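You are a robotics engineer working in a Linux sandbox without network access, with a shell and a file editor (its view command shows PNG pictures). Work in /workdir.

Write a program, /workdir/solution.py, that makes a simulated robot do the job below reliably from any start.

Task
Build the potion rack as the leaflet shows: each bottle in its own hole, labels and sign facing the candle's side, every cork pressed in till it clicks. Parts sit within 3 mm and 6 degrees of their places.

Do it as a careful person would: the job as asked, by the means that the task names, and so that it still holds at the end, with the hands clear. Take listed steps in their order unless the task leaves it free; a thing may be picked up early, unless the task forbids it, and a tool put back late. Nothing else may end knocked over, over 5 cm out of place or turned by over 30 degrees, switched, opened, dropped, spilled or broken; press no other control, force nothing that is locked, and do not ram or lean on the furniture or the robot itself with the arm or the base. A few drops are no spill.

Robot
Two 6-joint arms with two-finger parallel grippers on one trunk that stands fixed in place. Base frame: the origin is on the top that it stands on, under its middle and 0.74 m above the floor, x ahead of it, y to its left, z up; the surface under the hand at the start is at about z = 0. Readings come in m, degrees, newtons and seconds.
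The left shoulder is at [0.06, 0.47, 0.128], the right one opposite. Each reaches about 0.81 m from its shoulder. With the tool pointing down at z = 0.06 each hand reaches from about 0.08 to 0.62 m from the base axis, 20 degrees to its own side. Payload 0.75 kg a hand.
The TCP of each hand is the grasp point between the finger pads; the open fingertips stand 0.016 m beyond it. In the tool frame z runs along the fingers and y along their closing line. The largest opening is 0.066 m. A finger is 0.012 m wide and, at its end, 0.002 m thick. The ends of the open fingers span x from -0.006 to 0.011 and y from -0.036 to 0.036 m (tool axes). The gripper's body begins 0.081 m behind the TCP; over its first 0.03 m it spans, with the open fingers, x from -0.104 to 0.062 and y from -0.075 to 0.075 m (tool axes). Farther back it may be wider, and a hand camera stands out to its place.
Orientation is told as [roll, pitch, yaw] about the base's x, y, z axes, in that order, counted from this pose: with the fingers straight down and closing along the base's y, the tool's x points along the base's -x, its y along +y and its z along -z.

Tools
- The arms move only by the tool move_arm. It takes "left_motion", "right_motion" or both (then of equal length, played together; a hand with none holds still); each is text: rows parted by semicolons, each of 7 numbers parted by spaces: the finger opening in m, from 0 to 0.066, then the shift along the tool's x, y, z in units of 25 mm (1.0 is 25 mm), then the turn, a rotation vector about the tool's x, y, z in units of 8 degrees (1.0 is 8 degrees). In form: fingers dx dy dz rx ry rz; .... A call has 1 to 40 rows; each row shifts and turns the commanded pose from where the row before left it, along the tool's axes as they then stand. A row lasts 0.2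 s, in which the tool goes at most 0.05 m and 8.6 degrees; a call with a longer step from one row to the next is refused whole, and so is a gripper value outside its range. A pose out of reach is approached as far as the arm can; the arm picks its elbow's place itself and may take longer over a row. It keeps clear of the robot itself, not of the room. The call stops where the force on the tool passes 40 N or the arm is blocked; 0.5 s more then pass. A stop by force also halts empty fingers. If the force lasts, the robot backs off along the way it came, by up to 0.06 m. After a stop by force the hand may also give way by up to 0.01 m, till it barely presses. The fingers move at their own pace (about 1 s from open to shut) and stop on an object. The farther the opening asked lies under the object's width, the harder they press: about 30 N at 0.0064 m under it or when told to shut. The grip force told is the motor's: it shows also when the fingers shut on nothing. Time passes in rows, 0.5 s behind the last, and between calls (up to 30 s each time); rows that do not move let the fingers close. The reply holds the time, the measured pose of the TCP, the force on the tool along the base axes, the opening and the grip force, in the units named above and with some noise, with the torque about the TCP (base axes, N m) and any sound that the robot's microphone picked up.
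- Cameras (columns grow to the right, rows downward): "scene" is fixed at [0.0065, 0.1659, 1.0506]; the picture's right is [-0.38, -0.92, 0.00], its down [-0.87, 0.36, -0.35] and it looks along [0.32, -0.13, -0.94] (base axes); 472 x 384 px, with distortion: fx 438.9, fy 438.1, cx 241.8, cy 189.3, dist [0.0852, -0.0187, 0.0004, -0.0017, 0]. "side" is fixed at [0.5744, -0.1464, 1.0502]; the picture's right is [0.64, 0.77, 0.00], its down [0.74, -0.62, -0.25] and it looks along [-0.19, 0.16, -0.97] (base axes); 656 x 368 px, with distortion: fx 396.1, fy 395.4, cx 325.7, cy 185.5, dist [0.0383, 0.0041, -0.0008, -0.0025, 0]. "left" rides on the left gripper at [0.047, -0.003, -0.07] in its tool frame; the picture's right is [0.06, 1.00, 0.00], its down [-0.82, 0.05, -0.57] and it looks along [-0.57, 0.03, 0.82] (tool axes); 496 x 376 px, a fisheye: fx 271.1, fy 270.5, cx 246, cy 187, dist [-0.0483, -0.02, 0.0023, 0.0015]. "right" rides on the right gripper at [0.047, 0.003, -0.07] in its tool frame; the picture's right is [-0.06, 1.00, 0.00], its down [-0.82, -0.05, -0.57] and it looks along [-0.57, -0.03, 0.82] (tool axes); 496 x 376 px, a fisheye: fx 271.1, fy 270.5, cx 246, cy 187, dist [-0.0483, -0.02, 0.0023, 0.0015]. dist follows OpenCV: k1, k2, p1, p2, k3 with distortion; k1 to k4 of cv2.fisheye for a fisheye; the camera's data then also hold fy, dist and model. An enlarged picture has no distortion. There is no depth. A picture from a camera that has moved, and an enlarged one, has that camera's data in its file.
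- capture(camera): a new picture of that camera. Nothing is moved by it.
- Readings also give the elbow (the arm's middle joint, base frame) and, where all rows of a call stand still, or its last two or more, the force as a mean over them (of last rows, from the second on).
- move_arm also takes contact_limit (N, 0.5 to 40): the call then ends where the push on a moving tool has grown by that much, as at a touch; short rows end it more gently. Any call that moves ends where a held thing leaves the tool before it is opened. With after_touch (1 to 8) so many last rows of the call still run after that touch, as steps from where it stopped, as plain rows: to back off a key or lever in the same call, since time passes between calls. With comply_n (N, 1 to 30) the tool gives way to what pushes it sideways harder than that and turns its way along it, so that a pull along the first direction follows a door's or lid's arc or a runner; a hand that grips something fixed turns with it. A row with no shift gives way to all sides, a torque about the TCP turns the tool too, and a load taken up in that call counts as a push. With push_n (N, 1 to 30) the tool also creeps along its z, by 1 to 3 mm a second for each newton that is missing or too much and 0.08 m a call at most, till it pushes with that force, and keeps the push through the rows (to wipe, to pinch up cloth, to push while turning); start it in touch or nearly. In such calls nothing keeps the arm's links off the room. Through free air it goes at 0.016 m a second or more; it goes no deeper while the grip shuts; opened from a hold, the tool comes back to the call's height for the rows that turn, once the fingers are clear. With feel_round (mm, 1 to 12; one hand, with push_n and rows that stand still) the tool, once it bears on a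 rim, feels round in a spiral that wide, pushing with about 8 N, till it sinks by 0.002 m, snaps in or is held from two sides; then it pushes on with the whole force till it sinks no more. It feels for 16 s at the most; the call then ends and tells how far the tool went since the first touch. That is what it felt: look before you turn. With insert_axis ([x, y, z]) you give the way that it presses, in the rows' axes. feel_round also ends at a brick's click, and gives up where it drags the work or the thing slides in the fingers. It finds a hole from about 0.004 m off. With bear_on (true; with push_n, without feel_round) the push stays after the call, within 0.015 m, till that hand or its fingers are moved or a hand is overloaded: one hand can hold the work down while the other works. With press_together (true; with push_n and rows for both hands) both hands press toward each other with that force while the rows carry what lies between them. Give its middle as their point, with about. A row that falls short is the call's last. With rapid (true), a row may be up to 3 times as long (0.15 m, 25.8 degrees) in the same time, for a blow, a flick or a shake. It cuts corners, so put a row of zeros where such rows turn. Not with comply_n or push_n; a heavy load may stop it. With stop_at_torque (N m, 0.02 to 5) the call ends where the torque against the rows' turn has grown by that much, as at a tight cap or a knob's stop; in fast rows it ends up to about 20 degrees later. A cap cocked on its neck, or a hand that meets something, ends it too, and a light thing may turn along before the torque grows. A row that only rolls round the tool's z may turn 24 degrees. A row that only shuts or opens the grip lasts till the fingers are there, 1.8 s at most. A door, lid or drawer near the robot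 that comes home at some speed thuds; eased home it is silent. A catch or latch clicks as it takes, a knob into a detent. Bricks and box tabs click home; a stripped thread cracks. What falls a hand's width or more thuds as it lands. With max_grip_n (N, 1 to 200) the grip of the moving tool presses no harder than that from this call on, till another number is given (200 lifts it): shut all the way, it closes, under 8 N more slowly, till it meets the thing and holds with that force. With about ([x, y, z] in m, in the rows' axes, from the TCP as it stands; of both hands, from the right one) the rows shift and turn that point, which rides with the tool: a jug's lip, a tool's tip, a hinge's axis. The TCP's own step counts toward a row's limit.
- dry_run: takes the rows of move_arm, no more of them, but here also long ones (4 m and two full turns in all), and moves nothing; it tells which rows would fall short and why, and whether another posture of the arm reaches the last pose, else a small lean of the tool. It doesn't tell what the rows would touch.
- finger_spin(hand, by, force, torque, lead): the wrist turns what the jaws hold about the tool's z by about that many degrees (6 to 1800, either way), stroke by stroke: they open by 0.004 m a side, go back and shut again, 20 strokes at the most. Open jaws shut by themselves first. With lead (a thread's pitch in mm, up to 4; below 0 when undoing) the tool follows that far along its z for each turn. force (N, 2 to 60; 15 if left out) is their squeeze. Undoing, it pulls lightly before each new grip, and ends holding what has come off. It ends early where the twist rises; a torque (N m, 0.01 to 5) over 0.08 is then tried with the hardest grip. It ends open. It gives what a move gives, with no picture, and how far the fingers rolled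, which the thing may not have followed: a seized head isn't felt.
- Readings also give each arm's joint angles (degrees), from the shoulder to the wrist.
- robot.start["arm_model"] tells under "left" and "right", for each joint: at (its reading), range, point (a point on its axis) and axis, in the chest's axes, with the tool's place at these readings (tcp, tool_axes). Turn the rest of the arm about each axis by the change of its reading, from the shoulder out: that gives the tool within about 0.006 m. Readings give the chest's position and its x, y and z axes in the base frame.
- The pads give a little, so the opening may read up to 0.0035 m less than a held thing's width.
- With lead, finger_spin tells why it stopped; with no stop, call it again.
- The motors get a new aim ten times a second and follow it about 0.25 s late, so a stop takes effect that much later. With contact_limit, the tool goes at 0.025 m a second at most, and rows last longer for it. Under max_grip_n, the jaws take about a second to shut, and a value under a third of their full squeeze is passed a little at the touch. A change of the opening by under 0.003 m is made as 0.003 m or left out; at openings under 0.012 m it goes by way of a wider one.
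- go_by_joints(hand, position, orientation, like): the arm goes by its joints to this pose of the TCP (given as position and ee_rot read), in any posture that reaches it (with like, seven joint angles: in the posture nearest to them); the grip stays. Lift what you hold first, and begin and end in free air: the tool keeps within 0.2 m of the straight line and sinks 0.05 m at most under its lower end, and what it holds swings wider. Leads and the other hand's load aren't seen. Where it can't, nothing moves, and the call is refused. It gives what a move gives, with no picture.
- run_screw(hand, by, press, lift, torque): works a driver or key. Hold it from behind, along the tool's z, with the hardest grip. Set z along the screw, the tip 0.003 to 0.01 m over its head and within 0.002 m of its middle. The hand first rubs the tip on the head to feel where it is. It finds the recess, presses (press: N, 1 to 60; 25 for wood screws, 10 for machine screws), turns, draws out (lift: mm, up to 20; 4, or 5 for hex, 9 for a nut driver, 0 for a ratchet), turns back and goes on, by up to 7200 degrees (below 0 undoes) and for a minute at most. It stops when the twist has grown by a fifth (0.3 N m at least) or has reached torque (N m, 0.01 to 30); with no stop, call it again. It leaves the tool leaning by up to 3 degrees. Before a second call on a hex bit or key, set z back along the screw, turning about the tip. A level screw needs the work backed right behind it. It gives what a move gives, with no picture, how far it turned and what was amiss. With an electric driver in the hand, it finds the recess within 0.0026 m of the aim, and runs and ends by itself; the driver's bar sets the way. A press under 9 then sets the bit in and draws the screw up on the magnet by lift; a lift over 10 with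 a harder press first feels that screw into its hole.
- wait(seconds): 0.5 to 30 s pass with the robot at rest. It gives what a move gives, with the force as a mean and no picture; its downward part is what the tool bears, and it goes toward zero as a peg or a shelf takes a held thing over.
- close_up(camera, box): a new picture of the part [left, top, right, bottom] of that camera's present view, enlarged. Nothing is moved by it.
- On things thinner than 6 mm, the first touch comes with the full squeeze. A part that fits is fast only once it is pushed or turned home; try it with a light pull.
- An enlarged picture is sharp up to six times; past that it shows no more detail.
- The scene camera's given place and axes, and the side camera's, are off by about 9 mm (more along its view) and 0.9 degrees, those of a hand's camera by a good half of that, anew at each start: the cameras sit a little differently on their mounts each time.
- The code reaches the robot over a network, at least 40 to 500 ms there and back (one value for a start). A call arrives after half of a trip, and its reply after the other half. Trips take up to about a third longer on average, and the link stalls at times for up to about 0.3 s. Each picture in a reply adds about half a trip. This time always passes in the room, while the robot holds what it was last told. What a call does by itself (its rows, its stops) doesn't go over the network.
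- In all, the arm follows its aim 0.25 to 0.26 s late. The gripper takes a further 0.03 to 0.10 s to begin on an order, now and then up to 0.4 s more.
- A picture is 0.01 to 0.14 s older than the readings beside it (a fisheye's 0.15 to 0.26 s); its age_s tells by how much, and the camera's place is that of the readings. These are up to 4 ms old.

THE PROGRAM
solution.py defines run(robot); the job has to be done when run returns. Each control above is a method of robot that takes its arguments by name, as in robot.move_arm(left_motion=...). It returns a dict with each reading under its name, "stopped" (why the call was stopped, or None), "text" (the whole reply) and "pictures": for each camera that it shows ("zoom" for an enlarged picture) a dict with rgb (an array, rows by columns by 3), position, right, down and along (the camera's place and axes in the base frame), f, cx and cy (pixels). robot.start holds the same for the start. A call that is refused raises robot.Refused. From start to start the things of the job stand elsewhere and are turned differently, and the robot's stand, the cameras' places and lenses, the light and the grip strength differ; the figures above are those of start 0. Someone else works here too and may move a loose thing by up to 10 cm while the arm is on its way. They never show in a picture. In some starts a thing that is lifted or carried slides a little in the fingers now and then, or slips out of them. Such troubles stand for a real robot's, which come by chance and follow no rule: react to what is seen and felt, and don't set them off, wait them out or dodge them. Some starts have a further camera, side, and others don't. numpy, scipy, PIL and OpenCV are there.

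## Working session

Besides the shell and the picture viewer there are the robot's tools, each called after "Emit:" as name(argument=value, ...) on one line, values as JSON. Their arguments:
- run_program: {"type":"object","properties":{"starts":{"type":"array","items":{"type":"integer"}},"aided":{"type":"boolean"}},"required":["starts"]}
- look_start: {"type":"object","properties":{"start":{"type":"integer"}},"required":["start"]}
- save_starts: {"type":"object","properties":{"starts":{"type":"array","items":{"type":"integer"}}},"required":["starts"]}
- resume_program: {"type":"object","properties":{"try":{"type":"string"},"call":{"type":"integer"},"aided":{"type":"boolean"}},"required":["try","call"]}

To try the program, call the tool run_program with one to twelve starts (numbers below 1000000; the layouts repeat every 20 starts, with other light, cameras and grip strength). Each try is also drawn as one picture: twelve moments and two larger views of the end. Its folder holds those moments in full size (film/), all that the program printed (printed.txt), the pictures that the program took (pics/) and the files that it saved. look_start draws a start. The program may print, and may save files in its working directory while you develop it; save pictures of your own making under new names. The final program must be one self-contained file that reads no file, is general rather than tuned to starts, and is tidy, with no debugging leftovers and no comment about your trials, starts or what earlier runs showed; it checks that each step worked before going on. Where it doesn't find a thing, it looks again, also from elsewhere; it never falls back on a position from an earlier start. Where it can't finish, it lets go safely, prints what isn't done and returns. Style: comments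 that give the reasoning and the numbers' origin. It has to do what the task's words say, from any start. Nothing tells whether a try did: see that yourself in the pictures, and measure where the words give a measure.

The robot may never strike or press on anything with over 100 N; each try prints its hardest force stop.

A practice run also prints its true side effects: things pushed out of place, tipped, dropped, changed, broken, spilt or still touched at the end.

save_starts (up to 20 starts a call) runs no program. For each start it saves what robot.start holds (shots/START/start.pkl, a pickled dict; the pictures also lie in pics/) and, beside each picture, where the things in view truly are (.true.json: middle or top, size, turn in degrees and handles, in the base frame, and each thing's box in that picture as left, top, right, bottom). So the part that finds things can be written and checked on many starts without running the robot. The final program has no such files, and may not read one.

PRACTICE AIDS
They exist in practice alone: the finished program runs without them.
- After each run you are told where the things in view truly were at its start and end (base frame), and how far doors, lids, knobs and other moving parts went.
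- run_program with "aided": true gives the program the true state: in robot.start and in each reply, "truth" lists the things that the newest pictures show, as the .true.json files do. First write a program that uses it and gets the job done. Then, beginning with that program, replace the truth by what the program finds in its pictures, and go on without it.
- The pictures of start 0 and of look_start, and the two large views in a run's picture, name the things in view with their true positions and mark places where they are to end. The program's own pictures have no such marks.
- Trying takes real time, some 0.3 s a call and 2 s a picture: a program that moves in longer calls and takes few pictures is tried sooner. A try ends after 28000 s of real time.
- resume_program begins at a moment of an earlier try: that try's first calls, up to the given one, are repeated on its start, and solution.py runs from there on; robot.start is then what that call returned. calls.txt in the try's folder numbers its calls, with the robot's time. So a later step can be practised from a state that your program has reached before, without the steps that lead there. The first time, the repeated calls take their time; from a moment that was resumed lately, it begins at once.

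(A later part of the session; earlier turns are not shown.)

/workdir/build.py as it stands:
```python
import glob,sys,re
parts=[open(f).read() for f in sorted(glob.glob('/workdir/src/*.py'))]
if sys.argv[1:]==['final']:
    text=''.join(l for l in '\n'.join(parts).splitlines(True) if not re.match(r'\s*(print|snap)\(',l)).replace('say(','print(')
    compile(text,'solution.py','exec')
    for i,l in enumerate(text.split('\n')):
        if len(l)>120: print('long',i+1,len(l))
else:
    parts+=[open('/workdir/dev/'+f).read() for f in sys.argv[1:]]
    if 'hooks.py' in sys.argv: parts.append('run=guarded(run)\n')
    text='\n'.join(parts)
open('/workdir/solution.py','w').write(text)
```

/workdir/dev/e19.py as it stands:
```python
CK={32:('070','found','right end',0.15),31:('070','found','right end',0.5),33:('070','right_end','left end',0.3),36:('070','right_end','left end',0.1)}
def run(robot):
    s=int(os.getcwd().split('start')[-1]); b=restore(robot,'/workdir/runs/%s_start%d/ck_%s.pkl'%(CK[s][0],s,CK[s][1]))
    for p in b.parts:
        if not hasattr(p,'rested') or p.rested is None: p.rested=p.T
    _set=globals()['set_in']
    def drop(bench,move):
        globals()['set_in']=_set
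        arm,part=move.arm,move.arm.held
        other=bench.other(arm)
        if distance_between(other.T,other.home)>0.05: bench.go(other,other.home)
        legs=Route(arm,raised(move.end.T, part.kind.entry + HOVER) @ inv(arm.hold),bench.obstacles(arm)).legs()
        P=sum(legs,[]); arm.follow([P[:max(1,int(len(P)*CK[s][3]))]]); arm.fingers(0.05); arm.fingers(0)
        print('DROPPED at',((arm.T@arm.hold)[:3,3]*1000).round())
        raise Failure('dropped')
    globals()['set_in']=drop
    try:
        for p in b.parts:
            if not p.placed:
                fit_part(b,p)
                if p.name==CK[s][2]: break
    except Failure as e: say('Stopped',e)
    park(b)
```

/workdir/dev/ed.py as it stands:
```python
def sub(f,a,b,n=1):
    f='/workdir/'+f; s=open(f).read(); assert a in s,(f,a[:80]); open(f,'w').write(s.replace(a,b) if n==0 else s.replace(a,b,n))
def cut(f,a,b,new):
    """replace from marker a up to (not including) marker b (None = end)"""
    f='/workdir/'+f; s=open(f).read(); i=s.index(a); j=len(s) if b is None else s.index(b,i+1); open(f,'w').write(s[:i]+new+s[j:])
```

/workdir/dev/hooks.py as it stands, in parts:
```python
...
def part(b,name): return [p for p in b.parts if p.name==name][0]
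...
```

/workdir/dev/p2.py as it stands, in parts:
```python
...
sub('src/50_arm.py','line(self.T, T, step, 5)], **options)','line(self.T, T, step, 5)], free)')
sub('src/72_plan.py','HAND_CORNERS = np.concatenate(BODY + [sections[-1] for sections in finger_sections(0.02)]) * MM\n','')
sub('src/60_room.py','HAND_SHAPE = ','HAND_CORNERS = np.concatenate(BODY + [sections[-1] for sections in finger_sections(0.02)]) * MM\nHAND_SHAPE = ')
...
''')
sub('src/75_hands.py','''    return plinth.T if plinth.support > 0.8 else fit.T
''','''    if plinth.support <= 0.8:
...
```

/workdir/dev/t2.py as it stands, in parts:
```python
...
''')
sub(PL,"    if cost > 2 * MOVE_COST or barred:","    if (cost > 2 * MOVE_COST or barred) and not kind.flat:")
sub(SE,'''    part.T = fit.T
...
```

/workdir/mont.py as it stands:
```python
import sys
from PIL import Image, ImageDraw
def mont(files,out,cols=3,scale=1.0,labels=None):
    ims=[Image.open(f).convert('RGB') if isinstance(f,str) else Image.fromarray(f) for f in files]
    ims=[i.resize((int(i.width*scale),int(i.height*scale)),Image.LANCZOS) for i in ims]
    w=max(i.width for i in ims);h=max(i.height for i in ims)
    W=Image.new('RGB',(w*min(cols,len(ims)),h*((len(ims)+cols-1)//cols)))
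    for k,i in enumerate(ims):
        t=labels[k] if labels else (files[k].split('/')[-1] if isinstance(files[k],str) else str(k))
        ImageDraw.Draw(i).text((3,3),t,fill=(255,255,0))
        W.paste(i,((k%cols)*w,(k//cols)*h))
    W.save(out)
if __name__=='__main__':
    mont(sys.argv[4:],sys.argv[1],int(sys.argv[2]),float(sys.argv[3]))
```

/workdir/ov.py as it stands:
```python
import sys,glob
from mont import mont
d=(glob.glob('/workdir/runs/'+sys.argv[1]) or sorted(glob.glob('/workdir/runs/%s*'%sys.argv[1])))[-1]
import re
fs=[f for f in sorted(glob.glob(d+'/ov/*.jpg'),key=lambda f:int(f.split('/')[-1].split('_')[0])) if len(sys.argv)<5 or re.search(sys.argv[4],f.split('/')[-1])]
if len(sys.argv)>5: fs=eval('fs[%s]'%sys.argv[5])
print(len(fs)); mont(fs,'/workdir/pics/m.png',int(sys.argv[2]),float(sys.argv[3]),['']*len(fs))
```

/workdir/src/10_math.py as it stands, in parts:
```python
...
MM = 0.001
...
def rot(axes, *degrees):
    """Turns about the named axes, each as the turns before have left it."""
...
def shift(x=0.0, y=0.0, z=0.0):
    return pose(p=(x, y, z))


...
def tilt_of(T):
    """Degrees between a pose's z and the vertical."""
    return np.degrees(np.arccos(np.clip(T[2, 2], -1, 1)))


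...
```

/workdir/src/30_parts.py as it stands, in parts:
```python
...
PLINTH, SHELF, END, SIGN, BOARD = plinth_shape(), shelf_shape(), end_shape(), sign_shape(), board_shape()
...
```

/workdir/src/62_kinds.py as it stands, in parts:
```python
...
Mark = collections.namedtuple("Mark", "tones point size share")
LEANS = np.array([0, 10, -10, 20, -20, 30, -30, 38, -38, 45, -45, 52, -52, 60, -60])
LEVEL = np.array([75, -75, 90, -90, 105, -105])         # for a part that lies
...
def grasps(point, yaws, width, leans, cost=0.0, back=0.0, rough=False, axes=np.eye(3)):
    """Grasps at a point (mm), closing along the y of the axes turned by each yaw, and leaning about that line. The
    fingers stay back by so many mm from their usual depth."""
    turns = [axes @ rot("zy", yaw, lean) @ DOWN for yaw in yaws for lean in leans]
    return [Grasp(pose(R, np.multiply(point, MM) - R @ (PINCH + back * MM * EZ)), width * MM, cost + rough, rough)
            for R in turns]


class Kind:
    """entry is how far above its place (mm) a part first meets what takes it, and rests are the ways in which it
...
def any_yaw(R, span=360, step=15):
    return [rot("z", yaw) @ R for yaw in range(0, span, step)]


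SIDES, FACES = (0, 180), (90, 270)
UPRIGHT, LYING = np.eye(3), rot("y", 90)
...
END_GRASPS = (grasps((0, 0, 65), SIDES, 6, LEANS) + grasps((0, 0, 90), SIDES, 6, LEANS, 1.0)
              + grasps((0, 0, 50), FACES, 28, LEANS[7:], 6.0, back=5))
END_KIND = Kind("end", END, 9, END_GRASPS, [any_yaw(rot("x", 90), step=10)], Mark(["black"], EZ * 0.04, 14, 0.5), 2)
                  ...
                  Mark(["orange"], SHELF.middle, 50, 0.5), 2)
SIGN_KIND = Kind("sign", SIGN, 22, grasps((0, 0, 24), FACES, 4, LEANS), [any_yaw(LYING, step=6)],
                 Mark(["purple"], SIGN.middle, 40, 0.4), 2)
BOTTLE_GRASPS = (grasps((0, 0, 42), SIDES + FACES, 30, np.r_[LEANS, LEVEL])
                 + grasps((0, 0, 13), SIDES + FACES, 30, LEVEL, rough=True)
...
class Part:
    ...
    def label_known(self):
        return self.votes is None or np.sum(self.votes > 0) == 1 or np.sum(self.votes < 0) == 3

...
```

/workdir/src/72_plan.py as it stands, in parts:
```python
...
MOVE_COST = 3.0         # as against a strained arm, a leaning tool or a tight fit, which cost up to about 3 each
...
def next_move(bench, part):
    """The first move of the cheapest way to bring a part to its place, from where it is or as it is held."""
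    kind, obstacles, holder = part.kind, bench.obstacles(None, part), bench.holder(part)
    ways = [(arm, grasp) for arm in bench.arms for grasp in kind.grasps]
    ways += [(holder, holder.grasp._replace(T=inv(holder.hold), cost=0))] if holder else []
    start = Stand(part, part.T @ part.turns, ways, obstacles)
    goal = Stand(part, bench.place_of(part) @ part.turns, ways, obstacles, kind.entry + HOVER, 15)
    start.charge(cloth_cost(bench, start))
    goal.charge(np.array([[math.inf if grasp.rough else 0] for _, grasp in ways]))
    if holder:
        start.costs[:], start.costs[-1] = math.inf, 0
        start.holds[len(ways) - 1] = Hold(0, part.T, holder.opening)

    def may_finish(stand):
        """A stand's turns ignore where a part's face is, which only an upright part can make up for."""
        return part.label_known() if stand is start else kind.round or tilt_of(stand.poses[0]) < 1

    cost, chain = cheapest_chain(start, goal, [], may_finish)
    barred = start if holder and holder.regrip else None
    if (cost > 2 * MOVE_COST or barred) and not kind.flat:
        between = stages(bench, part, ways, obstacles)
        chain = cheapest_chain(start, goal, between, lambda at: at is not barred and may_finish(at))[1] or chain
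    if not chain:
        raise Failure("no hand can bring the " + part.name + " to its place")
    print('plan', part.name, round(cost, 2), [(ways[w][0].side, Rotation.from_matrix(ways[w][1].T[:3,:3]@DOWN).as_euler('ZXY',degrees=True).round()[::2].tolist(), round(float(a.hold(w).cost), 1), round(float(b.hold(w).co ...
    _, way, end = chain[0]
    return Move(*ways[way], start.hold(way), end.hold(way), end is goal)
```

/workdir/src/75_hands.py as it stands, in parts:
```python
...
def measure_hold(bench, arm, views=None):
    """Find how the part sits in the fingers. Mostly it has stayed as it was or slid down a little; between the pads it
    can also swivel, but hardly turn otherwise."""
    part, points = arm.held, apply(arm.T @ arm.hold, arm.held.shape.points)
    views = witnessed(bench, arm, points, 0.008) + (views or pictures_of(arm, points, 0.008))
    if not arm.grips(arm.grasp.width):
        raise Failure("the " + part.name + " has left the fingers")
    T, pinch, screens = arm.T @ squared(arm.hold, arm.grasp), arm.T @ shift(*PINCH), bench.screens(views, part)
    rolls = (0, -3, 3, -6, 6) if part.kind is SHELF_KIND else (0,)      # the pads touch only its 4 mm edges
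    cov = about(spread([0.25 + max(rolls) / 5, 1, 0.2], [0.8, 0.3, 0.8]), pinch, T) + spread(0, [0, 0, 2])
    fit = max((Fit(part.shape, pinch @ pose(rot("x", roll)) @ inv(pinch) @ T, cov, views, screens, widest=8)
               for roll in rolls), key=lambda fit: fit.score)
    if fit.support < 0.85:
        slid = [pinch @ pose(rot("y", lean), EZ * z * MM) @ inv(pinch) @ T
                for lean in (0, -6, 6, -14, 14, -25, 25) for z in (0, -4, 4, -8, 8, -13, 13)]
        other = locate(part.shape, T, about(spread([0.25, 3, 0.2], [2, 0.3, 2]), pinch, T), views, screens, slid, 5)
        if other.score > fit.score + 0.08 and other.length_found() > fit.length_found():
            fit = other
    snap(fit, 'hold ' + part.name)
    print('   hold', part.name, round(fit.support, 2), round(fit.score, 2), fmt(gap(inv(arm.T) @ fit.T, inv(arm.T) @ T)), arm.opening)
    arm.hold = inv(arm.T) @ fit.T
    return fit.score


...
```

View /workdir/pics/m.png

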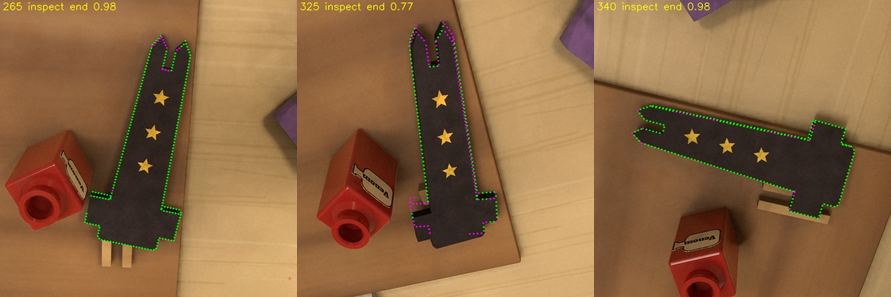

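```bash
cd /workdir && python3 ov.py 072_start33 4 0.6 "hold" 1:5; cp pics/m.png pics/m1.png; python3 ov.py 071_start32 4 0.6 "hold" 1:5; python3 -c "
import cv2,numpy as np
a,b=cv2.imread('pics/m1.png'),cv2.imread('pics/m.png'); w=max(a.shape[1],b.shape[1]); cv2.imwrite('pics/m.png',np.vstack([np.pad(x,((0,0),(0,w-x.shape[1]),(0,0))) for x in(a,b)]))"; cut -c1-200 runs/071_start32/log.txt | grep -v "^      sink\|tone" | tail -n +51 | grep -v "plan\|flip\|at grasp" | head -40
```

```text
2
4
   [247] TRUTH rack end [411.0, -328.0, 19.0] 112.0 94
   hold right end 0.46 0.38 [-0.13 -4.31 -0.16 -2.38 -0.54 -0.41] 0.0252
   [251] TRUTH rack end [412.0, -327.0, 25.0] 125.0 93
  FAIL 259 the right end is not held as it should be
   pre right end 0.5 0.44 109 [-2.33  0.51  0.4  -0.04 -5.03 -0.59]
  FAIL 265 the right end is not where it was
tile right [ 407. -337.   26.] 48 611
   inspect end black 0.64 0.92 [ 412.5 -332.6   15.8] 92
   pre right end 0.7 0.57 120 [-0.89  2.2  -1.31 -1.25  2.53  4.76]
   [280] TRUTH rack end [410.0, -339.0, 19.0] 97.0 96
   hold right end 0.62 0.53 [ 0.01 -5.18  0.05 -2.95  0.   -1.32] 0.0258
   rack right 1.0 [ 0.   -0.   -0.11 -0.33 -0.83 -0.79]
   plinth 1.0 [-0.02  0.01  0.   -0.02]
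   rack left 0.98 [ 0.08 -0.08 -0.02  0.02  0.21  0.1 ]
   plinth 0.98 [ 0.01 -0.   -0.01  0.  ]
   hold right end 0.88 0.79 [ 0.27  2.45  0.23 -6.72 -0.36  6.94] 0.0258
  FAIL 297 the right end has shifted in the fingers
   rack right 1.0 [ 0.   -0.   -0.1  -0.12 -0.77 -0.64]
   plinth 1.0 [-0.02  0.01  0.   -0.01]
   rack left 1.0 [ 0.07 -0.07 -0.02 -0.05  0.02  0.13]
   plinth 1.0 [ 0.01 -0.   -0.01  0.  ]
   hold right end 0.88 0.78 [ 0.17  0.08  0.13  0.1  -0.12  0.22] 0.0258
   hold right end 0.61 0.57 [ 0.01  0.13 -0.02 -0.04  0.24  0.39] 0.0258
   in [-0.61  0.23  0.07 -0.68 -0.98 -7.3 ]
   down [ 0.14 -0.14  0.16 -0.39  0.69  1.41] [1.7 0.2 2. ]
   down [ 0.14 -0.14  0.16 -0.39  0.69  1.41] [1.7 0.2 2. ]
   rack right 1.0 [ 0.01  0.01 -0.1  -0.75  0.04 -0.77]
   plinth 1.0 [-0.   -0.    0.   -0.01]
   CHECK right end 0.7 0.63 [-0.33 -0.28 -0.44] [-0.1  0.5 -0.6]
CHECKPOINT right_end call 351
   [352] TRUTH rack end [296.0, -162.0, 74.0] -90.0 0
VERDICT BAD 356 28
rig 1.1/0/0 lef 194.0/0/0 she 112.4/0/0 gre 297.9/0/14 pur 254.4/0/14 red 212.0/0/14 blu 171.5/0/14 cor 114.5/0/0 cor 153.3/0/0 cor 195.3/0/0 cor 172.3/0/0 sig 161.7/0/0 can 156.9/0/0
```

View /workdir/pics/m.png

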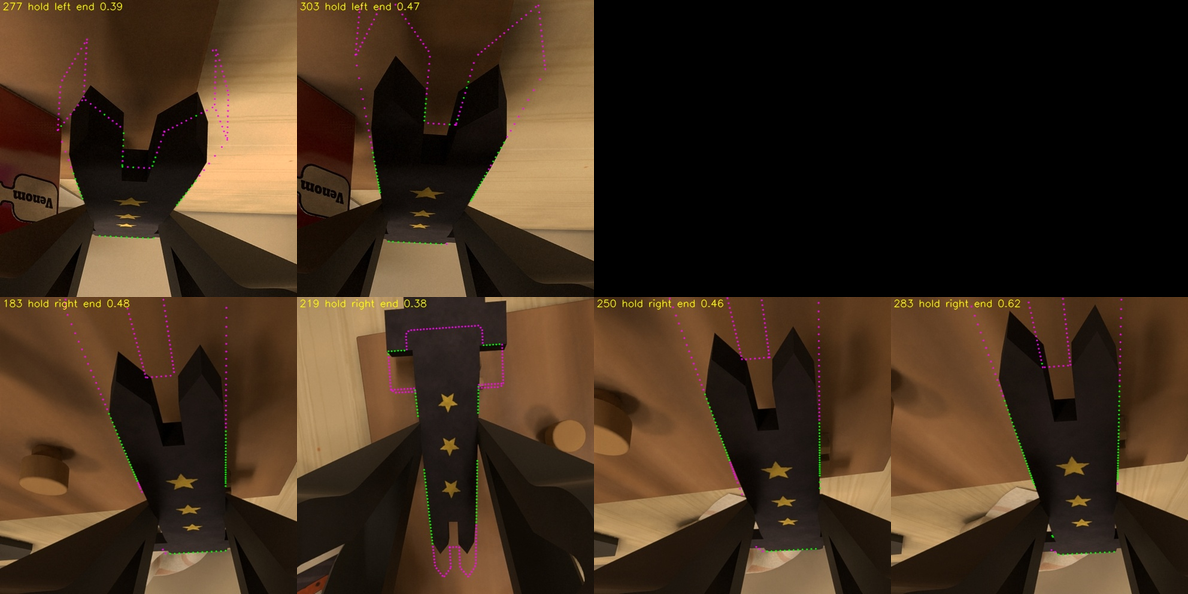

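```bash
cd /workdir/dev && python3 - <<'E'
from ed import *
sub('src/75_hands.py','''for z in (0, -4, 4, -8, 8, -13, 13)]
''','''for z in (0, -4, 4, -8, 8, -13, 13)]
        slid += [T @ shift(z=z * MM) for z in (-15, -10, -5, 5, 10, 15)]
''')
E
cd .. && python3 build.py hooks.py e19.py
```

```text
(no output)
```

Emit:
resume_program(try="070_start33", call=242, aided=true)

```text
start 33: the program ran to its end; ended at 613 s after 125 calls; force stops 0; side effects: none; picture: runs/073_start33/film.png
truly, at the start (base frame, m): rack end middle [0.46, 0.275, 0.069], turned -90.0 degrees; rack end middle [0.46, -0.305, 0.069], turned -90.0 degrees; holed shelf middle [0.237, -0.015, 0.018], turned -90.0 degrees; potion bottle middle [0.3, 0.202, 0.041], turned -4.0 degrees; potion bottle middle [0.43, -0.162, 0.041], turned 129.0 degrees; potion bottle middle [0.416, 0.24, 0.041], turned -155.0 degrees; potion bottle middle [0.568, -0.319, 0.033], turned -71.0 degrees; potions sign middle [0.47, -0.015, 0.027], turned -90.0 degrees; resin candle middle [0.25, -0.304, 0.038], turned -148.0 degrees; cork stopper middle [0.151, 0.057, 0.01], turned 133.0 degrees; cork stopper middle [0.454, -0.334, 0.018], turned 39.0 degrees; cork stopper middle [0.242, 0.257, 0.018], turned -78.0 degrees; cork stopper middle [0.547, -0.259, 0.01], turned -18.0 degrees; potion rack plinth middle [0.335, -0.015, 0.015], turned -90.0 degrees; potion project board middle [0.355, -0.015, 0.008], turned -90.0 degrees; potion leaflet middle [0.616, -0.015, 0.133], turned -90.0 degrees
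truly, at the end (base frame, m): rack end middle [0.427, 0.314, 0.012], turned 90.0 degrees; rack end middle [0.348, -0.112, 0.074], turned -90.0 degrees; holed shelf middle [0.237, -0.015, 0.018], turned -90.0 degrees; potion bottle middle [0.3, 0.202, 0.041], turned -4.0 degrees; potion bottle middle [0.43, -0.162, 0.041], turned 129.0 degrees; potion bottle middle [0.416, 0.24, 0.041], turned -154.0 degrees; potion bottle middle [0.568, -0.319, 0.033], turned -71.0 degrees; potions sign middle [0.47, -0.015, 0.027], turned -90.0 degrees; resin candle middle [0.25, -0.304, 0.038], turned -148.0 degrees; cork stopper middle [0.151, 0.057, 0.01], turned 133.0 degrees; cork stopper middle [0.454, -0.334, 0.018], turned 39.0 degrees; cork stopper middle [0.242, 0.257, 0.018], turned -78.0 degrees; cork stopper middle [0.547, -0.259, 0.01], turned -18.0 degrees; purple t-shirt middle [0.333, 0.48, 0.032], its own corners (two of the hem, then the upper outer ends) [[0.254, 0.475, 0.001], [0.326, 0.483, 0.001], [0.382, 0.381, 0.001], [0.278, 0.556, 0.001]], the middle of its top edge [0.417, 0.457, 0.005], 20% lying open; cotton napkin middle [0.354, -0.488, 0.023], its own corners [[0.36, -0.498, 0.001], [0.314, -0.584, 0.001], [0.379, -0.514, 0.001], [0.401, -0.366, 0.001]], 21% lying open; potion rack plinth middle [0.335, -0.015, 0.015], turned -90.0 degrees
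Stopped the left end could not be set in its place
VERDICT BAD 367 30
```

Emit:
resume_program(try="070_start31", call=166, aided=true)

```text
start 31: the program ran to its end; ended at 449 s after 68 calls; force stops 0; side effects: none; picture: runs/074_start31/film.png
truly, at the start (base frame, m): rack end middle [0.46, 0.275, 0.069], turned -90.0 degrees; rack end middle [0.46, -0.305, 0.069], turned -90.0 degrees; holed shelf middle [0.237, -0.015, 0.018], turned -90.0 degrees; potion bottle middle [0.284, 0.159, 0.041], turned 39.0 degrees; potion bottle middle [0.572, -0.32, 0.033], turned 175.0 degrees; potion bottle middle [0.567, 0.264, 0.033], turned 100.0 degrees; potion bottle middle [0.331, -0.252, 0.041], turned -105.0 degrees; potions sign middle [0.47, -0.015, 0.027], turned -90.0 degrees; resin candle middle [0.571, -0.266, 0.03], turned -133.0 degrees; cork stopper middle [0.419, 0.202, 0.018], turned -32.0 degrees; cork stopper middle [0.225, -0.283, 0.018], turned -40.0 degrees; cork stopper middle [0.17, 0.05, 0.01], turned 44.0 degrees; cork stopper middle [0.215, -0.178, 0.018], turned -36.0 degrees; potion rack plinth middle [0.335, -0.015, 0.015], turned -90.0 degrees; potion project board middle [0.355, -0.015, 0.008], turned -90.0 degrees; potion leaflet middle [0.616, -0.015, 0.133], turned -90.0 degrees
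truly, at the end (base frame, m): rack end middle [0.46, 0.275, 0.069], turned -90.0 degrees; rack end middle [0.346, -0.112, 0.074], turned -90.0 degrees; holed shelf middle [0.237, -0.015, 0.018], turned -90.0 degrees; potion bottle middle [0.284, 0.159, 0.041], turned 39.0 degrees; potion bottle middle [0.572, -0.32, 0.033], turned 175.0 degrees; potion bottle middle [0.567, 0.264, 0.033], turned 100.0 degrees; potion bottle middle [0.331, -0.252, 0.041], turned -105.0 degrees; potions sign middle [0.47, -0.015, 0.027], turned -90.0 degrees; resin candle middle [0.571, -0.266, 0.03], turned -133.0 degrees; cork stopper middle [0.419, 0.202, 0.018], turned -32.0 degrees; cork stopper middle [0.225, -0.283, 0.018], turned -40.0 degrees; cork stopper middle [0.17, 0.05, 0.01], turned 44.0 degrees; cork stopper middle [0.215, -0.178, 0.018], turned -36.0 degrees; purple t-shirt middle [0.333, 0.479, 0.032], its own corners (two of the hem, then the upper outer ends) [[0.254, 0.475, 0.001], [0.326, 0.483, 0.001], [0.382, 0.381, 0.001], [0.278, 0.556, 0.001]], the middle of its top edge [0.417, 0.457, 0.005], 20% lying open; cotton napkin middle [0.354, -0.488, 0.023], its own corners [[0.36, -0.498, 0.001], [0.314, -0.584, 0.001], [0.379, -0.514, 0.001], [0.401, -0.366, 0.001]], 21% lying open; potion rack plinth middle [0.335, -0.015, 0.015], turned -90.0 degrees
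VERDICT BAD 234 7
```

```bash
cd /workdir && for r in 073_start33 074_start31; do grep -h "FAIL\|DROP\|hold\|CHECK\|inspect\|CRASH\|Stopped" runs/$r/log.txt | cut -c1-130 | head -24; echo; done
```

```text
   hold left end 0.95 0.91 [ 0.15  0.12 -0.02 -0.12 -0.29 -0.13] 0.0048
DROPPED at [477. 253.  85.]
  FAIL 256 dropped
   inspect end black 0.91 0.9 [432.5 312.7  11.7] 96
  FAIL 264 no hand can bring the left end to its place
   inspect end black 0.91 0.9 [432.4 312.9  11.6] 96
  FAIL 272 no hand can bring the left end to its place
   inspect end black 0.91 0.9 [432.3 312.7  11.6] 96
  FAIL 280 no hand can bring the left end to its place
   inspect end black 0.91 0.9 [432.6 312.9  11.7] 96
  FAIL 288 no hand can bring the left end to its place
   inspect end black 0.92 0.89 [432.3 313.   11.7] 96
  FAIL 296 no hand can bring the left end to its place
   inspect end black 0.92 0.9 [432.5 312.9  11.8] 96
  FAIL 304 no hand can bring the left end to its place
   inspect end black 0.91 0.9 [432.5 312.9  11.8] 96
  FAIL 312 no hand can bring the left end to its place
   inspect end black 0.92 0.91 [432.6 312.8  11.9] 96
  FAIL 320 no hand can bring the left end to its place
   inspect end black 0.92 0.9 [432.4 313.   11.8] 96
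  FAIL 328 no hand can bring the left end to its place
   inspect end black 0.92 0.9 [432.6 313.   11.7] 96
  FAIL 336 no hand can bring the left end to its place
   inspect end black 0.92 0.9 [432.5 312.8  11.7] 96

   hold right end 0.69 0.66 [ 0.12 -0.41  0.02 -0.78 -0.04 -0.06] 0.0048
DROPPED at [ 417. -205.   42.]
  FAIL 178 dropped
   inspect end black 0.79 1.0 [ 317.1 -192.7   12.7] 89
   hold right end 0.99 0.85 [ 0.31  0.58 -0.19  7.48 -0.37  5.27] 0.0262
   hold right end 0.98 0.87 [ 0.23 -0.08 -0.15  0.08 -0.2  -0.06] 0.0262
   hold right end 0.85 0.8 [ 0.28  0.05 -0.17 -0.05 -0.33 -0.01] 0.0262
   CHECK right end 0.84 0.79 [-0.05 -0.06  0.24] [-0.2 -0.5  0.2]
CHECKPOINT right_end call 229
```

```bash
cd /workdir/dev && python3 - <<'E'
from ed import *
K,PL='src/62_kinds.py','src/72_plan.py'
sub(K,"FACES, 28, LEANS[7:], 6.0, back=5))","FACES, 28, np.r_[LEANS[7:], LEVEL], 6.0, back=5))")
sub(PL,"    if (cost > 2 * MOVE_COST or barred) and not kind.flat:","    if cost > 2 * MOVE_COST or barred:")
sub(PL,'''        return part.label_known() if stand is start else kind.round or tilt_of(stand.poses[0]) < 1
''','''        return part.label_known() if stand is start else len(part.turns) > 1 or tilt_of(stand.poses[0]) < 1
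''')
E
cd .. && python3 build.py hooks.py e19.py
```

```text
(no output)
```

Emit:
resume_program(try="070_start33", call=242, aided=true)

```text
start 33: the program ran to its end; ended at 545 s after 72 calls; force stops 0; side effects: none; picture: runs/075_start33/film.png
truly, at the start (base frame, m): rack end middle [0.46, 0.275, 0.069], turned -90.0 degrees; rack end middle [0.46, -0.305, 0.069], turned -90.0 degrees; holed shelf middle [0.237, -0.015, 0.018], turned -90.0 degrees; potion bottle middle [0.3, 0.202, 0.041], turned -4.0 degrees; potion bottle middle [0.43, -0.162, 0.041], turned 129.0 degrees; potion bottle middle [0.416, 0.24, 0.041], turned -155.0 degrees; potion bottle middle [0.568, -0.319, 0.033], turned -71.0 degrees; potions sign middle [0.47, -0.015, 0.027], turned -90.0 degrees; resin candle middle [0.25, -0.304, 0.038], turned -148.0 degrees; cork stopper middle [0.151, 0.057, 0.01], turned 133.0 degrees; cork stopper middle [0.454, -0.334, 0.018], turned 39.0 degrees; cork stopper middle [0.242, 0.257, 0.018], turned -78.0 degrees; cork stopper middle [0.547, -0.259, 0.01], turned -18.0 degrees; potion rack plinth middle [0.335, -0.015, 0.015], turned -90.0 degrees; potion project board middle [0.355, -0.015, 0.008], turned -90.0 degrees; potion leaflet middle [0.616, -0.015, 0.133], turned -90.0 degrees
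truly, at the end (base frame, m): rack end middle [0.347, 0.082, 0.074], turned 90.0 degrees; rack end middle [0.347, -0.111, 0.074], turned -90.0 degrees; holed shelf middle [0.237, -0.015, 0.018], turned -90.0 degrees; potion bottle middle [0.3, 0.202, 0.041], turned -4.0 degrees; potion bottle middle [0.43, -0.162, 0.041], turned 129.0 degrees; potion bottle middle [0.414, 0.24, 0.041], turned -152.0 degrees; potion bottle middle [0.568, -0.319, 0.033], turned -71.0 degrees; potions sign middle [0.47, -0.015, 0.027], turned -90.0 degrees; resin candle middle [0.25, -0.304, 0.038], turned -148.0 degrees; cork stopper middle [0.151, 0.057, 0.01], turned 133.0 degrees; cork stopper middle [0.454, -0.334, 0.018], turned 39.0 degrees; cork stopper middle [0.242, 0.257, 0.018], turned -78.0 degrees; cork stopper middle [0.547, -0.259, 0.01], turned -18.0 degrees; purple t-shirt middle [0.333, 0.479, 0.032], its own corners (two of the hem, then the upper outer ends) [[0.254, 0.475, 0.001], [0.326, 0.483, 0.001], [0.382, 0.381, 0.001], [0.278, 0.556, 0.001]], the middle of its top edge [0.417, 0.457, 0.005], 20% lying open; cotton napkin middle [0.354, -0.488, 0.023], its own corners [[0.36, -0.498, 0.001], [0.314, -0.584, 0.001], [0.379, -0.514, 0.001], [0.401, -0.366, 0.001]], 21% lying open; potion rack plinth middle [0.335, -0.015, 0.015], turned -90.0 degrees
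VERDICT BAD 314 10
```

Emit:
resume_program(try="070_start36", call=218, aided=true)

```text
start 36: the program ran to its end; ended at 614 s after 87 calls; force stops 0; side effects: none; picture: runs/076_start36/film.png
truly, at the start (base frame, m): rack end middle [0.46, 0.275, 0.069], turned -90.0 degrees; rack end middle [0.46, -0.305, 0.069], turned -90.0 degrees; holed shelf middle [0.237, -0.015, 0.018], turned -90.0 degrees; potion bottle middle [0.283, 0.253, 0.041], turned 16.0 degrees; potion bottle middle [0.418, -0.256, 0.041], turned -20.0 degrees; potion bottle middle [0.541, 0.271, 0.033], turned 88.0 degrees; potion bottle middle [0.246, -0.391, 0.033], turned -10.0 degrees; potions sign middle [0.47, -0.015, 0.027], turned -90.0 degrees; resin candle middle [0.285, -0.205, 0.038], turned 3.0 degrees; cork stopper middle [0.35, 0.354, 0.01], turned -99.0 degrees; cork stopper middle [0.197, -0.332, 0.018], turned -117.0 degrees; cork stopper middle [0.452, 0.241, 0.018], turned 100.0 degrees; cork stopper middle [0.497, -0.381, 0.01], turned 94.0 degrees; potion rack plinth middle [0.335, -0.015, 0.015], turned -90.0 degrees; potion project board middle [0.355, -0.015, 0.008], turned -90.0 degrees; potion leaflet middle [0.616, -0.015, 0.133], turned -90.0 degrees
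truly, at the end (base frame, m): rack end middle [0.347, 0.082, 0.074], turned -90.0 degrees; rack end middle [0.347, -0.112, 0.074], turned -90.0 degrees; holed shelf middle [0.237, -0.015, 0.018], turned -90.0 degrees; potion bottle middle [0.283, 0.253, 0.041], turned 16.0 degrees; potion bottle middle [0.418, -0.256, 0.041], turned -20.0 degrees; potion bottle middle [0.541, 0.271, 0.033], turned 88.0 degrees; potion bottle middle [0.246, -0.391, 0.033], turned -10.0 degrees; potions sign middle [0.47, -0.015, 0.027], turned -90.0 degrees; resin candle middle [0.285, -0.205, 0.038], turned 3.0 degrees; cork stopper middle [0.35, 0.354, 0.01], turned -99.0 degrees; cork stopper middle [0.197, -0.332, 0.018], turned -117.0 degrees; cork stopper middle [0.501, 0.22, 0.018], turned -18.0 degrees; cork stopper middle [0.497, -0.381, 0.01], turned 94.0 degrees; purple t-shirt middle [0.333, 0.479, 0.032], its own corners (two of the hem, then the upper outer ends) [[0.254, 0.475, 0.001], [0.326, 0.483, 0.001], [0.382, 0.381, 0.001], [0.278, 0.556, 0.001]], the middle of its top edge [0.417, 0.457, 0.005], 20% lying open; cotton napkin middle [0.354, -0.488, 0.023], its own corners [[0.36, -0.498, 0.001], [0.314, -0.584, 0.001], [0.379, -0.514, 0.001], [0.401, -0.366, 0.001]], 21% lying open; potion rack plinth middle [0.334, -0.015, 0.015], turned -90.0 degrees
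VERDICT BAD 305 7
```

```bash
cd /workdir && for r in 075_start33 076_start36; do grep -h "FAIL\|DROP\|hold\|CHECK\|inspect\|CRASH\|Stopped\|plan" runs/$r/log.txt | cut -c1-190 | head -22; echo; done
```

```text
plan left end 3.15 [('left', [-0.0, 0.0], 0.0, 0.2, [353.0, 81.0, 12.0], 0)]
   hold left end 0.97 0.88 [ 0.18  0.09 -0.03 -0.17 -0.33  0.19] 0.0048
plan left end 3.17 [('left', [-0.0, -0.0], 0.0, 0.2, [353.0, 81.0, 12.0], 0)]
DROPPED at [478. 253.  83.]
  FAIL 256 dropped
   inspect end black 0.85 0.91 [412.8 287.   16.3] 94
plan left end 18.62 [('left', [90.0, 45.0], 4.3, 5.3, [353.0, 81.0, 12.0], 0)]
   hold left end 0.64 0.56 [-0.24 -1.21 -0.13 -1.83  0.1   0.62] 0.026
plan left end 8.61 [('left', [90.0, 46.0], 0.0, 5.6, [353.0, 81.0, 12.0], 0)]
   hold left end 0.77 0.64 [-0.13  0.53  0.16 -3.66 -0.52  4.93] 0.026
   hold left end 0.46 0.44 [-0.15  1.55  0.02  1.43 -0.2   0.6 ] 0.026
   CHECK left end 0.61 0.61 [ 0.26 -0.26 -0.42] [ 0.4 -0.5 -0.8]
CHECKPOINT left_end call 309

plan left end 3.12 [('left', [-0.0, 0.0], 0.0, 0.1, [350.0, 82.0, 12.0], 0)]
   hold left end 1.0 0.86 [ 0.1  -0.13 -0.03 -0.2  -0.17 -0.41] 0.0048
plan left end 3.13 [('left', [-0.0, 0.0], 0.0, 0.1, [350.0, 82.0, 12.0], 0)]
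DROPPED at [460. 276.  45.]
  FAIL 231 dropped
   inspect end black 0.7 0.89 [400.1 232.6  14.4] 89
plan left end 21.65 [('left', [-90.0, 52.0], 6.9, 5.8, [350.0, 82.0, 12.0], 0)]
  FAIL 242 the left end has moved
plan left end 19.06 [('left', [-90.0, -52.0], 4.3, 5.8, [350.0, 82.0, 12.0], 0)]
   hold left end 0.93 0.71 [ 0.92  0.26 -0.82  7.22 -1.07  5.75] 0.0262
plan left end 8.97 [('left', [-90.0, -52.0], 0.0, 6.0, [350.0, 82.0, 12.0], 0)]
   hold left end 0.97 0.91 [ 0.91  0.55 -0.86  0.07 -1.13 -0.27] 0.0262
   hold left end 0.79 0.76 [ 0.83 -0.37 -0.67 -0.06 -0.96  0.14] 0.0262
   CHECK left end 0.83 0.78 [ 0.18 -0.03  0.02] [ 0.4 -0.2  0.1]
CHECKPOINT left_end call 300
```

```bash
cd /workdir/dev && python3 - <<'E'
from ed import *
K='src/62_kinds.py'
cut(K,'SIGN_KIND =','BOTTLE_GRASPS','''SIGN_GRASPS = grasps((0, 0, 24), FACES, 4, LEANS) + [
    grasps((0, 0, 22), [yaw], 32, [lean], 6.0, 3.5 + abs(lean) / 13, axes=rot("zx", side, 90))[0]
    for side, yaw, lean in itertools.product(FACES, SIDES, LEANS)]
SIGN_KIND = Kind("sign", SIGN, 22, SIGN_GRASPS, [any_yaw(LYING, step=6)], Mark(["purple"], SIGN.middle, 40, 0.4), 2)
''')
sub('dev/e19.py',"CK={32:('070','found','right end',0.15),31:('070','found','right end',0.5),33:('070','right_end','left end',0.3),36:('070','right_end','left end',0.1)}",
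"CK={32:('070','cork_of_the_blue_bottle','sign',0.1),31:('070','cork_of_the_blue_bottle','sign',0.3),33:('070','cork_of_the_blue_bottle','sign',0.55),36:('070','left_end','shelf',0.3)}")
E
cd .. && python3 build.py hooks.py e19.py;  grep -H "CHECKPOINT cork_of_the_blue\|CHECKPOINT left_end" runs/070_start3[1236]/log.txt
```

```text
runs/070_start31/log.txt:CHECKPOINT left_end call 313
runs/070_start31/log.txt:CHECKPOINT cork_of_the_blue_bottle call 972
runs/070_start32/log.txt:CHECKPOINT left_end call 239
runs/070_start32/log.txt:CHECKPOINT cork_of_the_blue_bottle call 867
runs/070_start33/log.txt:CHECKPOINT left_end call 291
runs/070_start33/log.txt:CHECKPOINT cork_of_the_blue_bottle call 749
runs/070_start36/log.txt:CHECKPOINT left_end call 265
runs/070_start36/log.txt:CHECKPOINT cork_of_the_blue_bottle call 817
```

Emit:
resume_program(try="070_start33", call=749, aided=true)

```text
start 33: the program ran to its end; ended at 2151 s after 488 calls; force stops 0; side effects: none; picture: runs/077_start33/film.png
truly, at the start (base frame, m): rack end middle [0.46, 0.275, 0.069], turned -90.0 degrees; rack end middle [0.46, -0.305, 0.069], turned -90.0 degrees; holed shelf middle [0.237, -0.015, 0.018], turned -90.0 degrees; potion bottle middle [0.3, 0.202, 0.041], turned -4.0 degrees; potion bottle middle [0.43, -0.162, 0.041], turned 129.0 degrees; potion bottle middle [0.416, 0.24, 0.041], turned -155.0 degrees; potion bottle middle [0.568, -0.319, 0.033], turned -71.0 degrees; potions sign middle [0.47, -0.015, 0.027], turned -90.0 degrees; resin candle middle [0.25, -0.304, 0.038], turned -148.0 degrees; cork stopper middle [0.151, 0.057, 0.01], turned 133.0 degrees; cork stopper middle [0.454, -0.334, 0.018], turned 39.0 degrees; cork stopper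 middle [0.242, 0.257, 0.018], turned -78.0 degrees; cork stopper middle [0.547, -0.259, 0.01], turned -18.0 degrees; potion rack plinth middle [0.335, -0.015, 0.015], turned -90.0 degrees; potion project board middle [0.355, -0.015, 0.008], turned -90.0 degrees; potion leaflet middle [0.616, -0.015, 0.133], turned -90.0 degrees
truly, at the end (base frame, m): rack end middle [0.347, 0.082, 0.074], turned -90.0 degrees; rack end middle [0.347, -0.112, 0.074], turned -90.0 degrees; holed shelf middle [0.347, -0.016, 0.041], turned -90.0 degrees; potion bottle middle [0.347, 0.053, 0.054], turned -90.0 degrees; potion bottle middle [0.346, 0.008, 0.054], turned -90.0 degrees; potion bottle middle [0.346, -0.039, 0.054], turned -90.0 degrees; potion bottle middle [0.347, -0.085, 0.054], turned -90.0 degrees; potions sign middle [0.425, -0.01, 0.027], turned -90.0 degrees; resin candle middle [0.25, -0.304, 0.038], turned -148.0 degrees; cork stopper middle [0.346, 0.008, 0.089], turned -123.0 degrees; cork stopper middle [0.347, -0.085, 0.09], turned -133.0 degrees; cork stopper middle [0.347, 0.053, 0.09], turned -91.0 degrees; cork stopper middle [0.345, -0.041, 0.092], turned -10.0 degrees; purple t-shirt middle [0.333, 0.479, 0.032], its own corners (two of the hem, then the upper outer ends) [[0.254, 0.475, 0.001], [0.326, 0.483, 0.001], [0.382, 0.381, 0.001], [0.278, 0.556, 0.001]], the middle of its top edge [0.417, 0.457, 0.005], 20% lying open; cotton napkin middle [0.354, -0.488, 0.023], its own corners [[0.36, -0.498, 0.001], [0.314, -0.584, 0.001], [0.379, -0.514, 0.001], [0.401, -0.366, 0.001]], 21% lying open; potion rack plinth middle [0.335, -0.015, 0.015], turned -90.0 degrees
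Stopped the sign is not to be found
VERDICT BAD 1237 77
```

Emit:
resume_program(try="070_start32", call=867, aided=true)

```text
start 32: the program ran to its end; ended at 1522 s after 128 calls; force stops 0; side effects: none; picture: runs/078_start32/film.png
truly, at the start (base frame, m): rack end middle [0.41, 0.225, 0.069], turned -90.0 degrees; rack end middle [0.41, -0.355, 0.069], turned -90.0 degrees; holed shelf middle [0.187, -0.065, 0.018], turned -90.0 degrees; potion bottle middle [0.223, 0.308, 0.015], turned -36.0 degrees; potion bottle middle [0.208, -0.28, 0.041], turned -76.0 degrees; potion bottle middle [0.299, 0.322, 0.016], turned -102.0 degrees; potion bottle middle [0.166, -0.379, 0.041], turned 172.0 degrees; potions sign middle [0.42, -0.065, 0.027], turned -90.0 degrees; resin candle middle [0.357, -0.247, 0.038], turned -117.0 degrees; cork stopper middle [0.404, 0.2, 0.018], turned -92.0 degrees; cork stopper middle [0.345, -0.307, 0.018], turned -164.0 degrees; cork stopper middle [0.304, 0.094, 0.018], turned -103.0 degrees; cork stopper middle [0.171, -0.228, 0.018], turned 27.0 degrees; cotton napkin middle [0.304, -0.538, 0.023], its own corners [[0.31, -0.548, 0.001], [0.264, -0.635, 0.001], [0.329, -0.564, 0.001], [0.351, -0.416, 0.001]], 21% lying open; potion rack plinth middle [0.285, -0.065, 0.015], turned -90.0 degrees; potion project board middle [0.305, -0.065, 0.008], turned -90.0 degrees
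truly, at the end (base frame, m): rack end middle [0.297, 0.031, 0.074], turned -90.0 degrees; rack end middle [0.297, -0.163, 0.074], turned -90.0 degrees; holed shelf middle [0.296, -0.066, 0.041], turned -90.0 degrees; potion bottle middle [0.296, 0.003, 0.054], turned -90.0 degrees; potion bottle middle [0.296, -0.043, 0.054], turned -90.0 degrees; potion bottle middle [0.297, -0.089, 0.054], turned -90.0 degrees; potion bottle middle [0.296, -0.136, 0.054], turned -90.0 degrees; potions sign middle [0.444, -0.065, 0.014], turned -85.0 degrees; resin candle middle [0.357, -0.247, 0.038], turned -117.0 degrees; cork stopper middle [0.296, 0.003, 0.089], turned 88.0 degrees; cork stopper middle [0.296, -0.136, 0.089], turned 30.0 degrees; cork stopper middle [0.296, -0.043, 0.089], turned -164.0 degrees; cork stopper middle [0.297, -0.089, 0.089], turned -61.0 degrees; purple t-shirt middle [0.283, 0.43, 0.031], its own corners (two of the hem, then the upper outer ends) [[0.204, 0.425, 0.001], [0.276, 0.433, 0.001], [0.332, 0.332, 0.001], [0.228, 0.506, 0.001]], the middle of its top edge [0.367, 0.407, 0.005], 20% lying open; cotton napkin middle [0.304, -0.538, 0.023], its own corners [[0.31, -0.548, 0.001], [0.264, -0.635, 0.001], [0.329, -0.564, 0.001], [0.351, -0.416, 0.001]], 21% lying open; potion rack plinth middle [0.285, -0.065, 0.015], turned -90.0 degrees
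Stopped the sign could not be set in its place
VERDICT BAD 995 39
```

```bash
cd /workdir && for r in 077_start33 078_start32; do grep -h "FAIL\|DROP\|hold\|CHECK\|inspect\|CRASH\|Stopped\|plan\|tone\|TRUTH" runs/$r/log.txt | cut -c1-190 | head -22; echo; done; python3 ov.py 077_start33 4 0.6 "inspect|hold" 0:4; cp pics/m.png pics/m1.png; python3 ov.py 078_start32 4 0.6 "inspect|hold" 0:4; cat > dev/stack.py <<'E'
import cv2,numpy as np
a,b=cv2.imread('pics/m1.png'),cv2.imread('pics/m.png'); w=max(a.shape[1],b.shape[1]); cv2.imwrite('pics/m.png',np.vstack([np.pad(x,((0,0),(0,w-x.shape[1]),(0,0))) for x in(a,b)]))
E
python3 dev/stack.py
```

```text
plan sign 6.57 [('right', [-90.0, 30.0], 1.5, 2.0, [353.0, -16.0, 113.0], 0)]
   [750] TRUTH rack end [347.0, -112.0, 74.0] -90.0 0
   [750] TRUTH cork stopper [347.0, -85.0, 90.0] -133.0 0
   [750] TRUTH cork stopper [345.0, -41.0, 92.0] -10.0 31
   [750] TRUTH potion leaflet [616.0, -15.0, 133.0] -90.0 0
   hold sign 1.0 0.99 [-0.09  0.44  0.03 -0.81 -0.06  1.53] 0.0028
plan sign 5.01 [('right', [-90.0, 30.0], 0.0, 2.0, [353.0, -16.0, 113.0], 0)]
   [767] TRUTH potions sign [425.0, -10.0, 27.0] -90.0 0
DROPPED at [430. -10. 117.]
  FAIL 768 dropped
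   tone sign [0.72 0.  ]
   tone sign [0.52 0.  ]
   inspect sign purple 0.46 0.95 [448.8 -10.3  10. ] 90
   tone sign [0.37 0.  ]
   inspect sign None 0.45 0.96 [448.3 -13.1  10. ] 90
   tone sign [0.75 0.  ]
   tone sign [0.52 0.  ]
   inspect sign purple 0.47 0.95 [448.7 -10.7  10. ] 90
   tone sign [0.36 0.  ]
   inspect sign None 0.46 0.94 [448.2 -11.7  10.2] 90
   tone sign [0.74 0.  ]
   tone sign [0.36 0.  ]

plan sign 3.57 [('right', [-90.0, 10.0], 0.3, 0.2, [300.0, -66.0, 113.0], 0)]
   [868] TRUTH rack end [297.0, -163.0, 74.0] -90.0 0
   [868] TRUTH cork stopper [296.0, -136.0, 89.0] 30.0 0
   [868] TRUTH cork stopper [297.0, -89.0, 89.0] -61.0 0
   [868] TRUTH potion leaflet [566.0, -65.0, 133.0] -90.0 0
   hold sign 1.0 0.99 [-0.11  0.21  0.22  0.44 -0.11  0.17] 0.0028
plan sign 3.24 [('right', [-90.0, 10.0], 0.0, 0.2, [300.0, -66.0, 113.0], 0)]
   [883] TRUTH potions sign [444.0, -65.0, 14.0] -85.0 99
DROPPED at [423. -66.  53.]
  FAIL 884 dropped
   tone sign [0.85 0.  ]
   tone sign [0.87 0.  ]
   inspect sign purple 0.97 0.84 [446.9 -67.6  14.3] 99
  FAIL 892 no hand can bring the sign to its place
   tone sign [0.85 0.  ]
   tone sign [0.87 0.  ]
   inspect sign purple 0.97 0.84 [447.  -67.6  14.3] 99
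  FAIL 900 no hand can bring the sign to its place
   tone sign [0.85 0.  ]
   tone sign [0.87 0.  ]
   inspect sign purple 0.97 0.84 [446.8 -67.4  14.6] 99
  FAIL 908 no hand can bring the sign to its place

4
4
```

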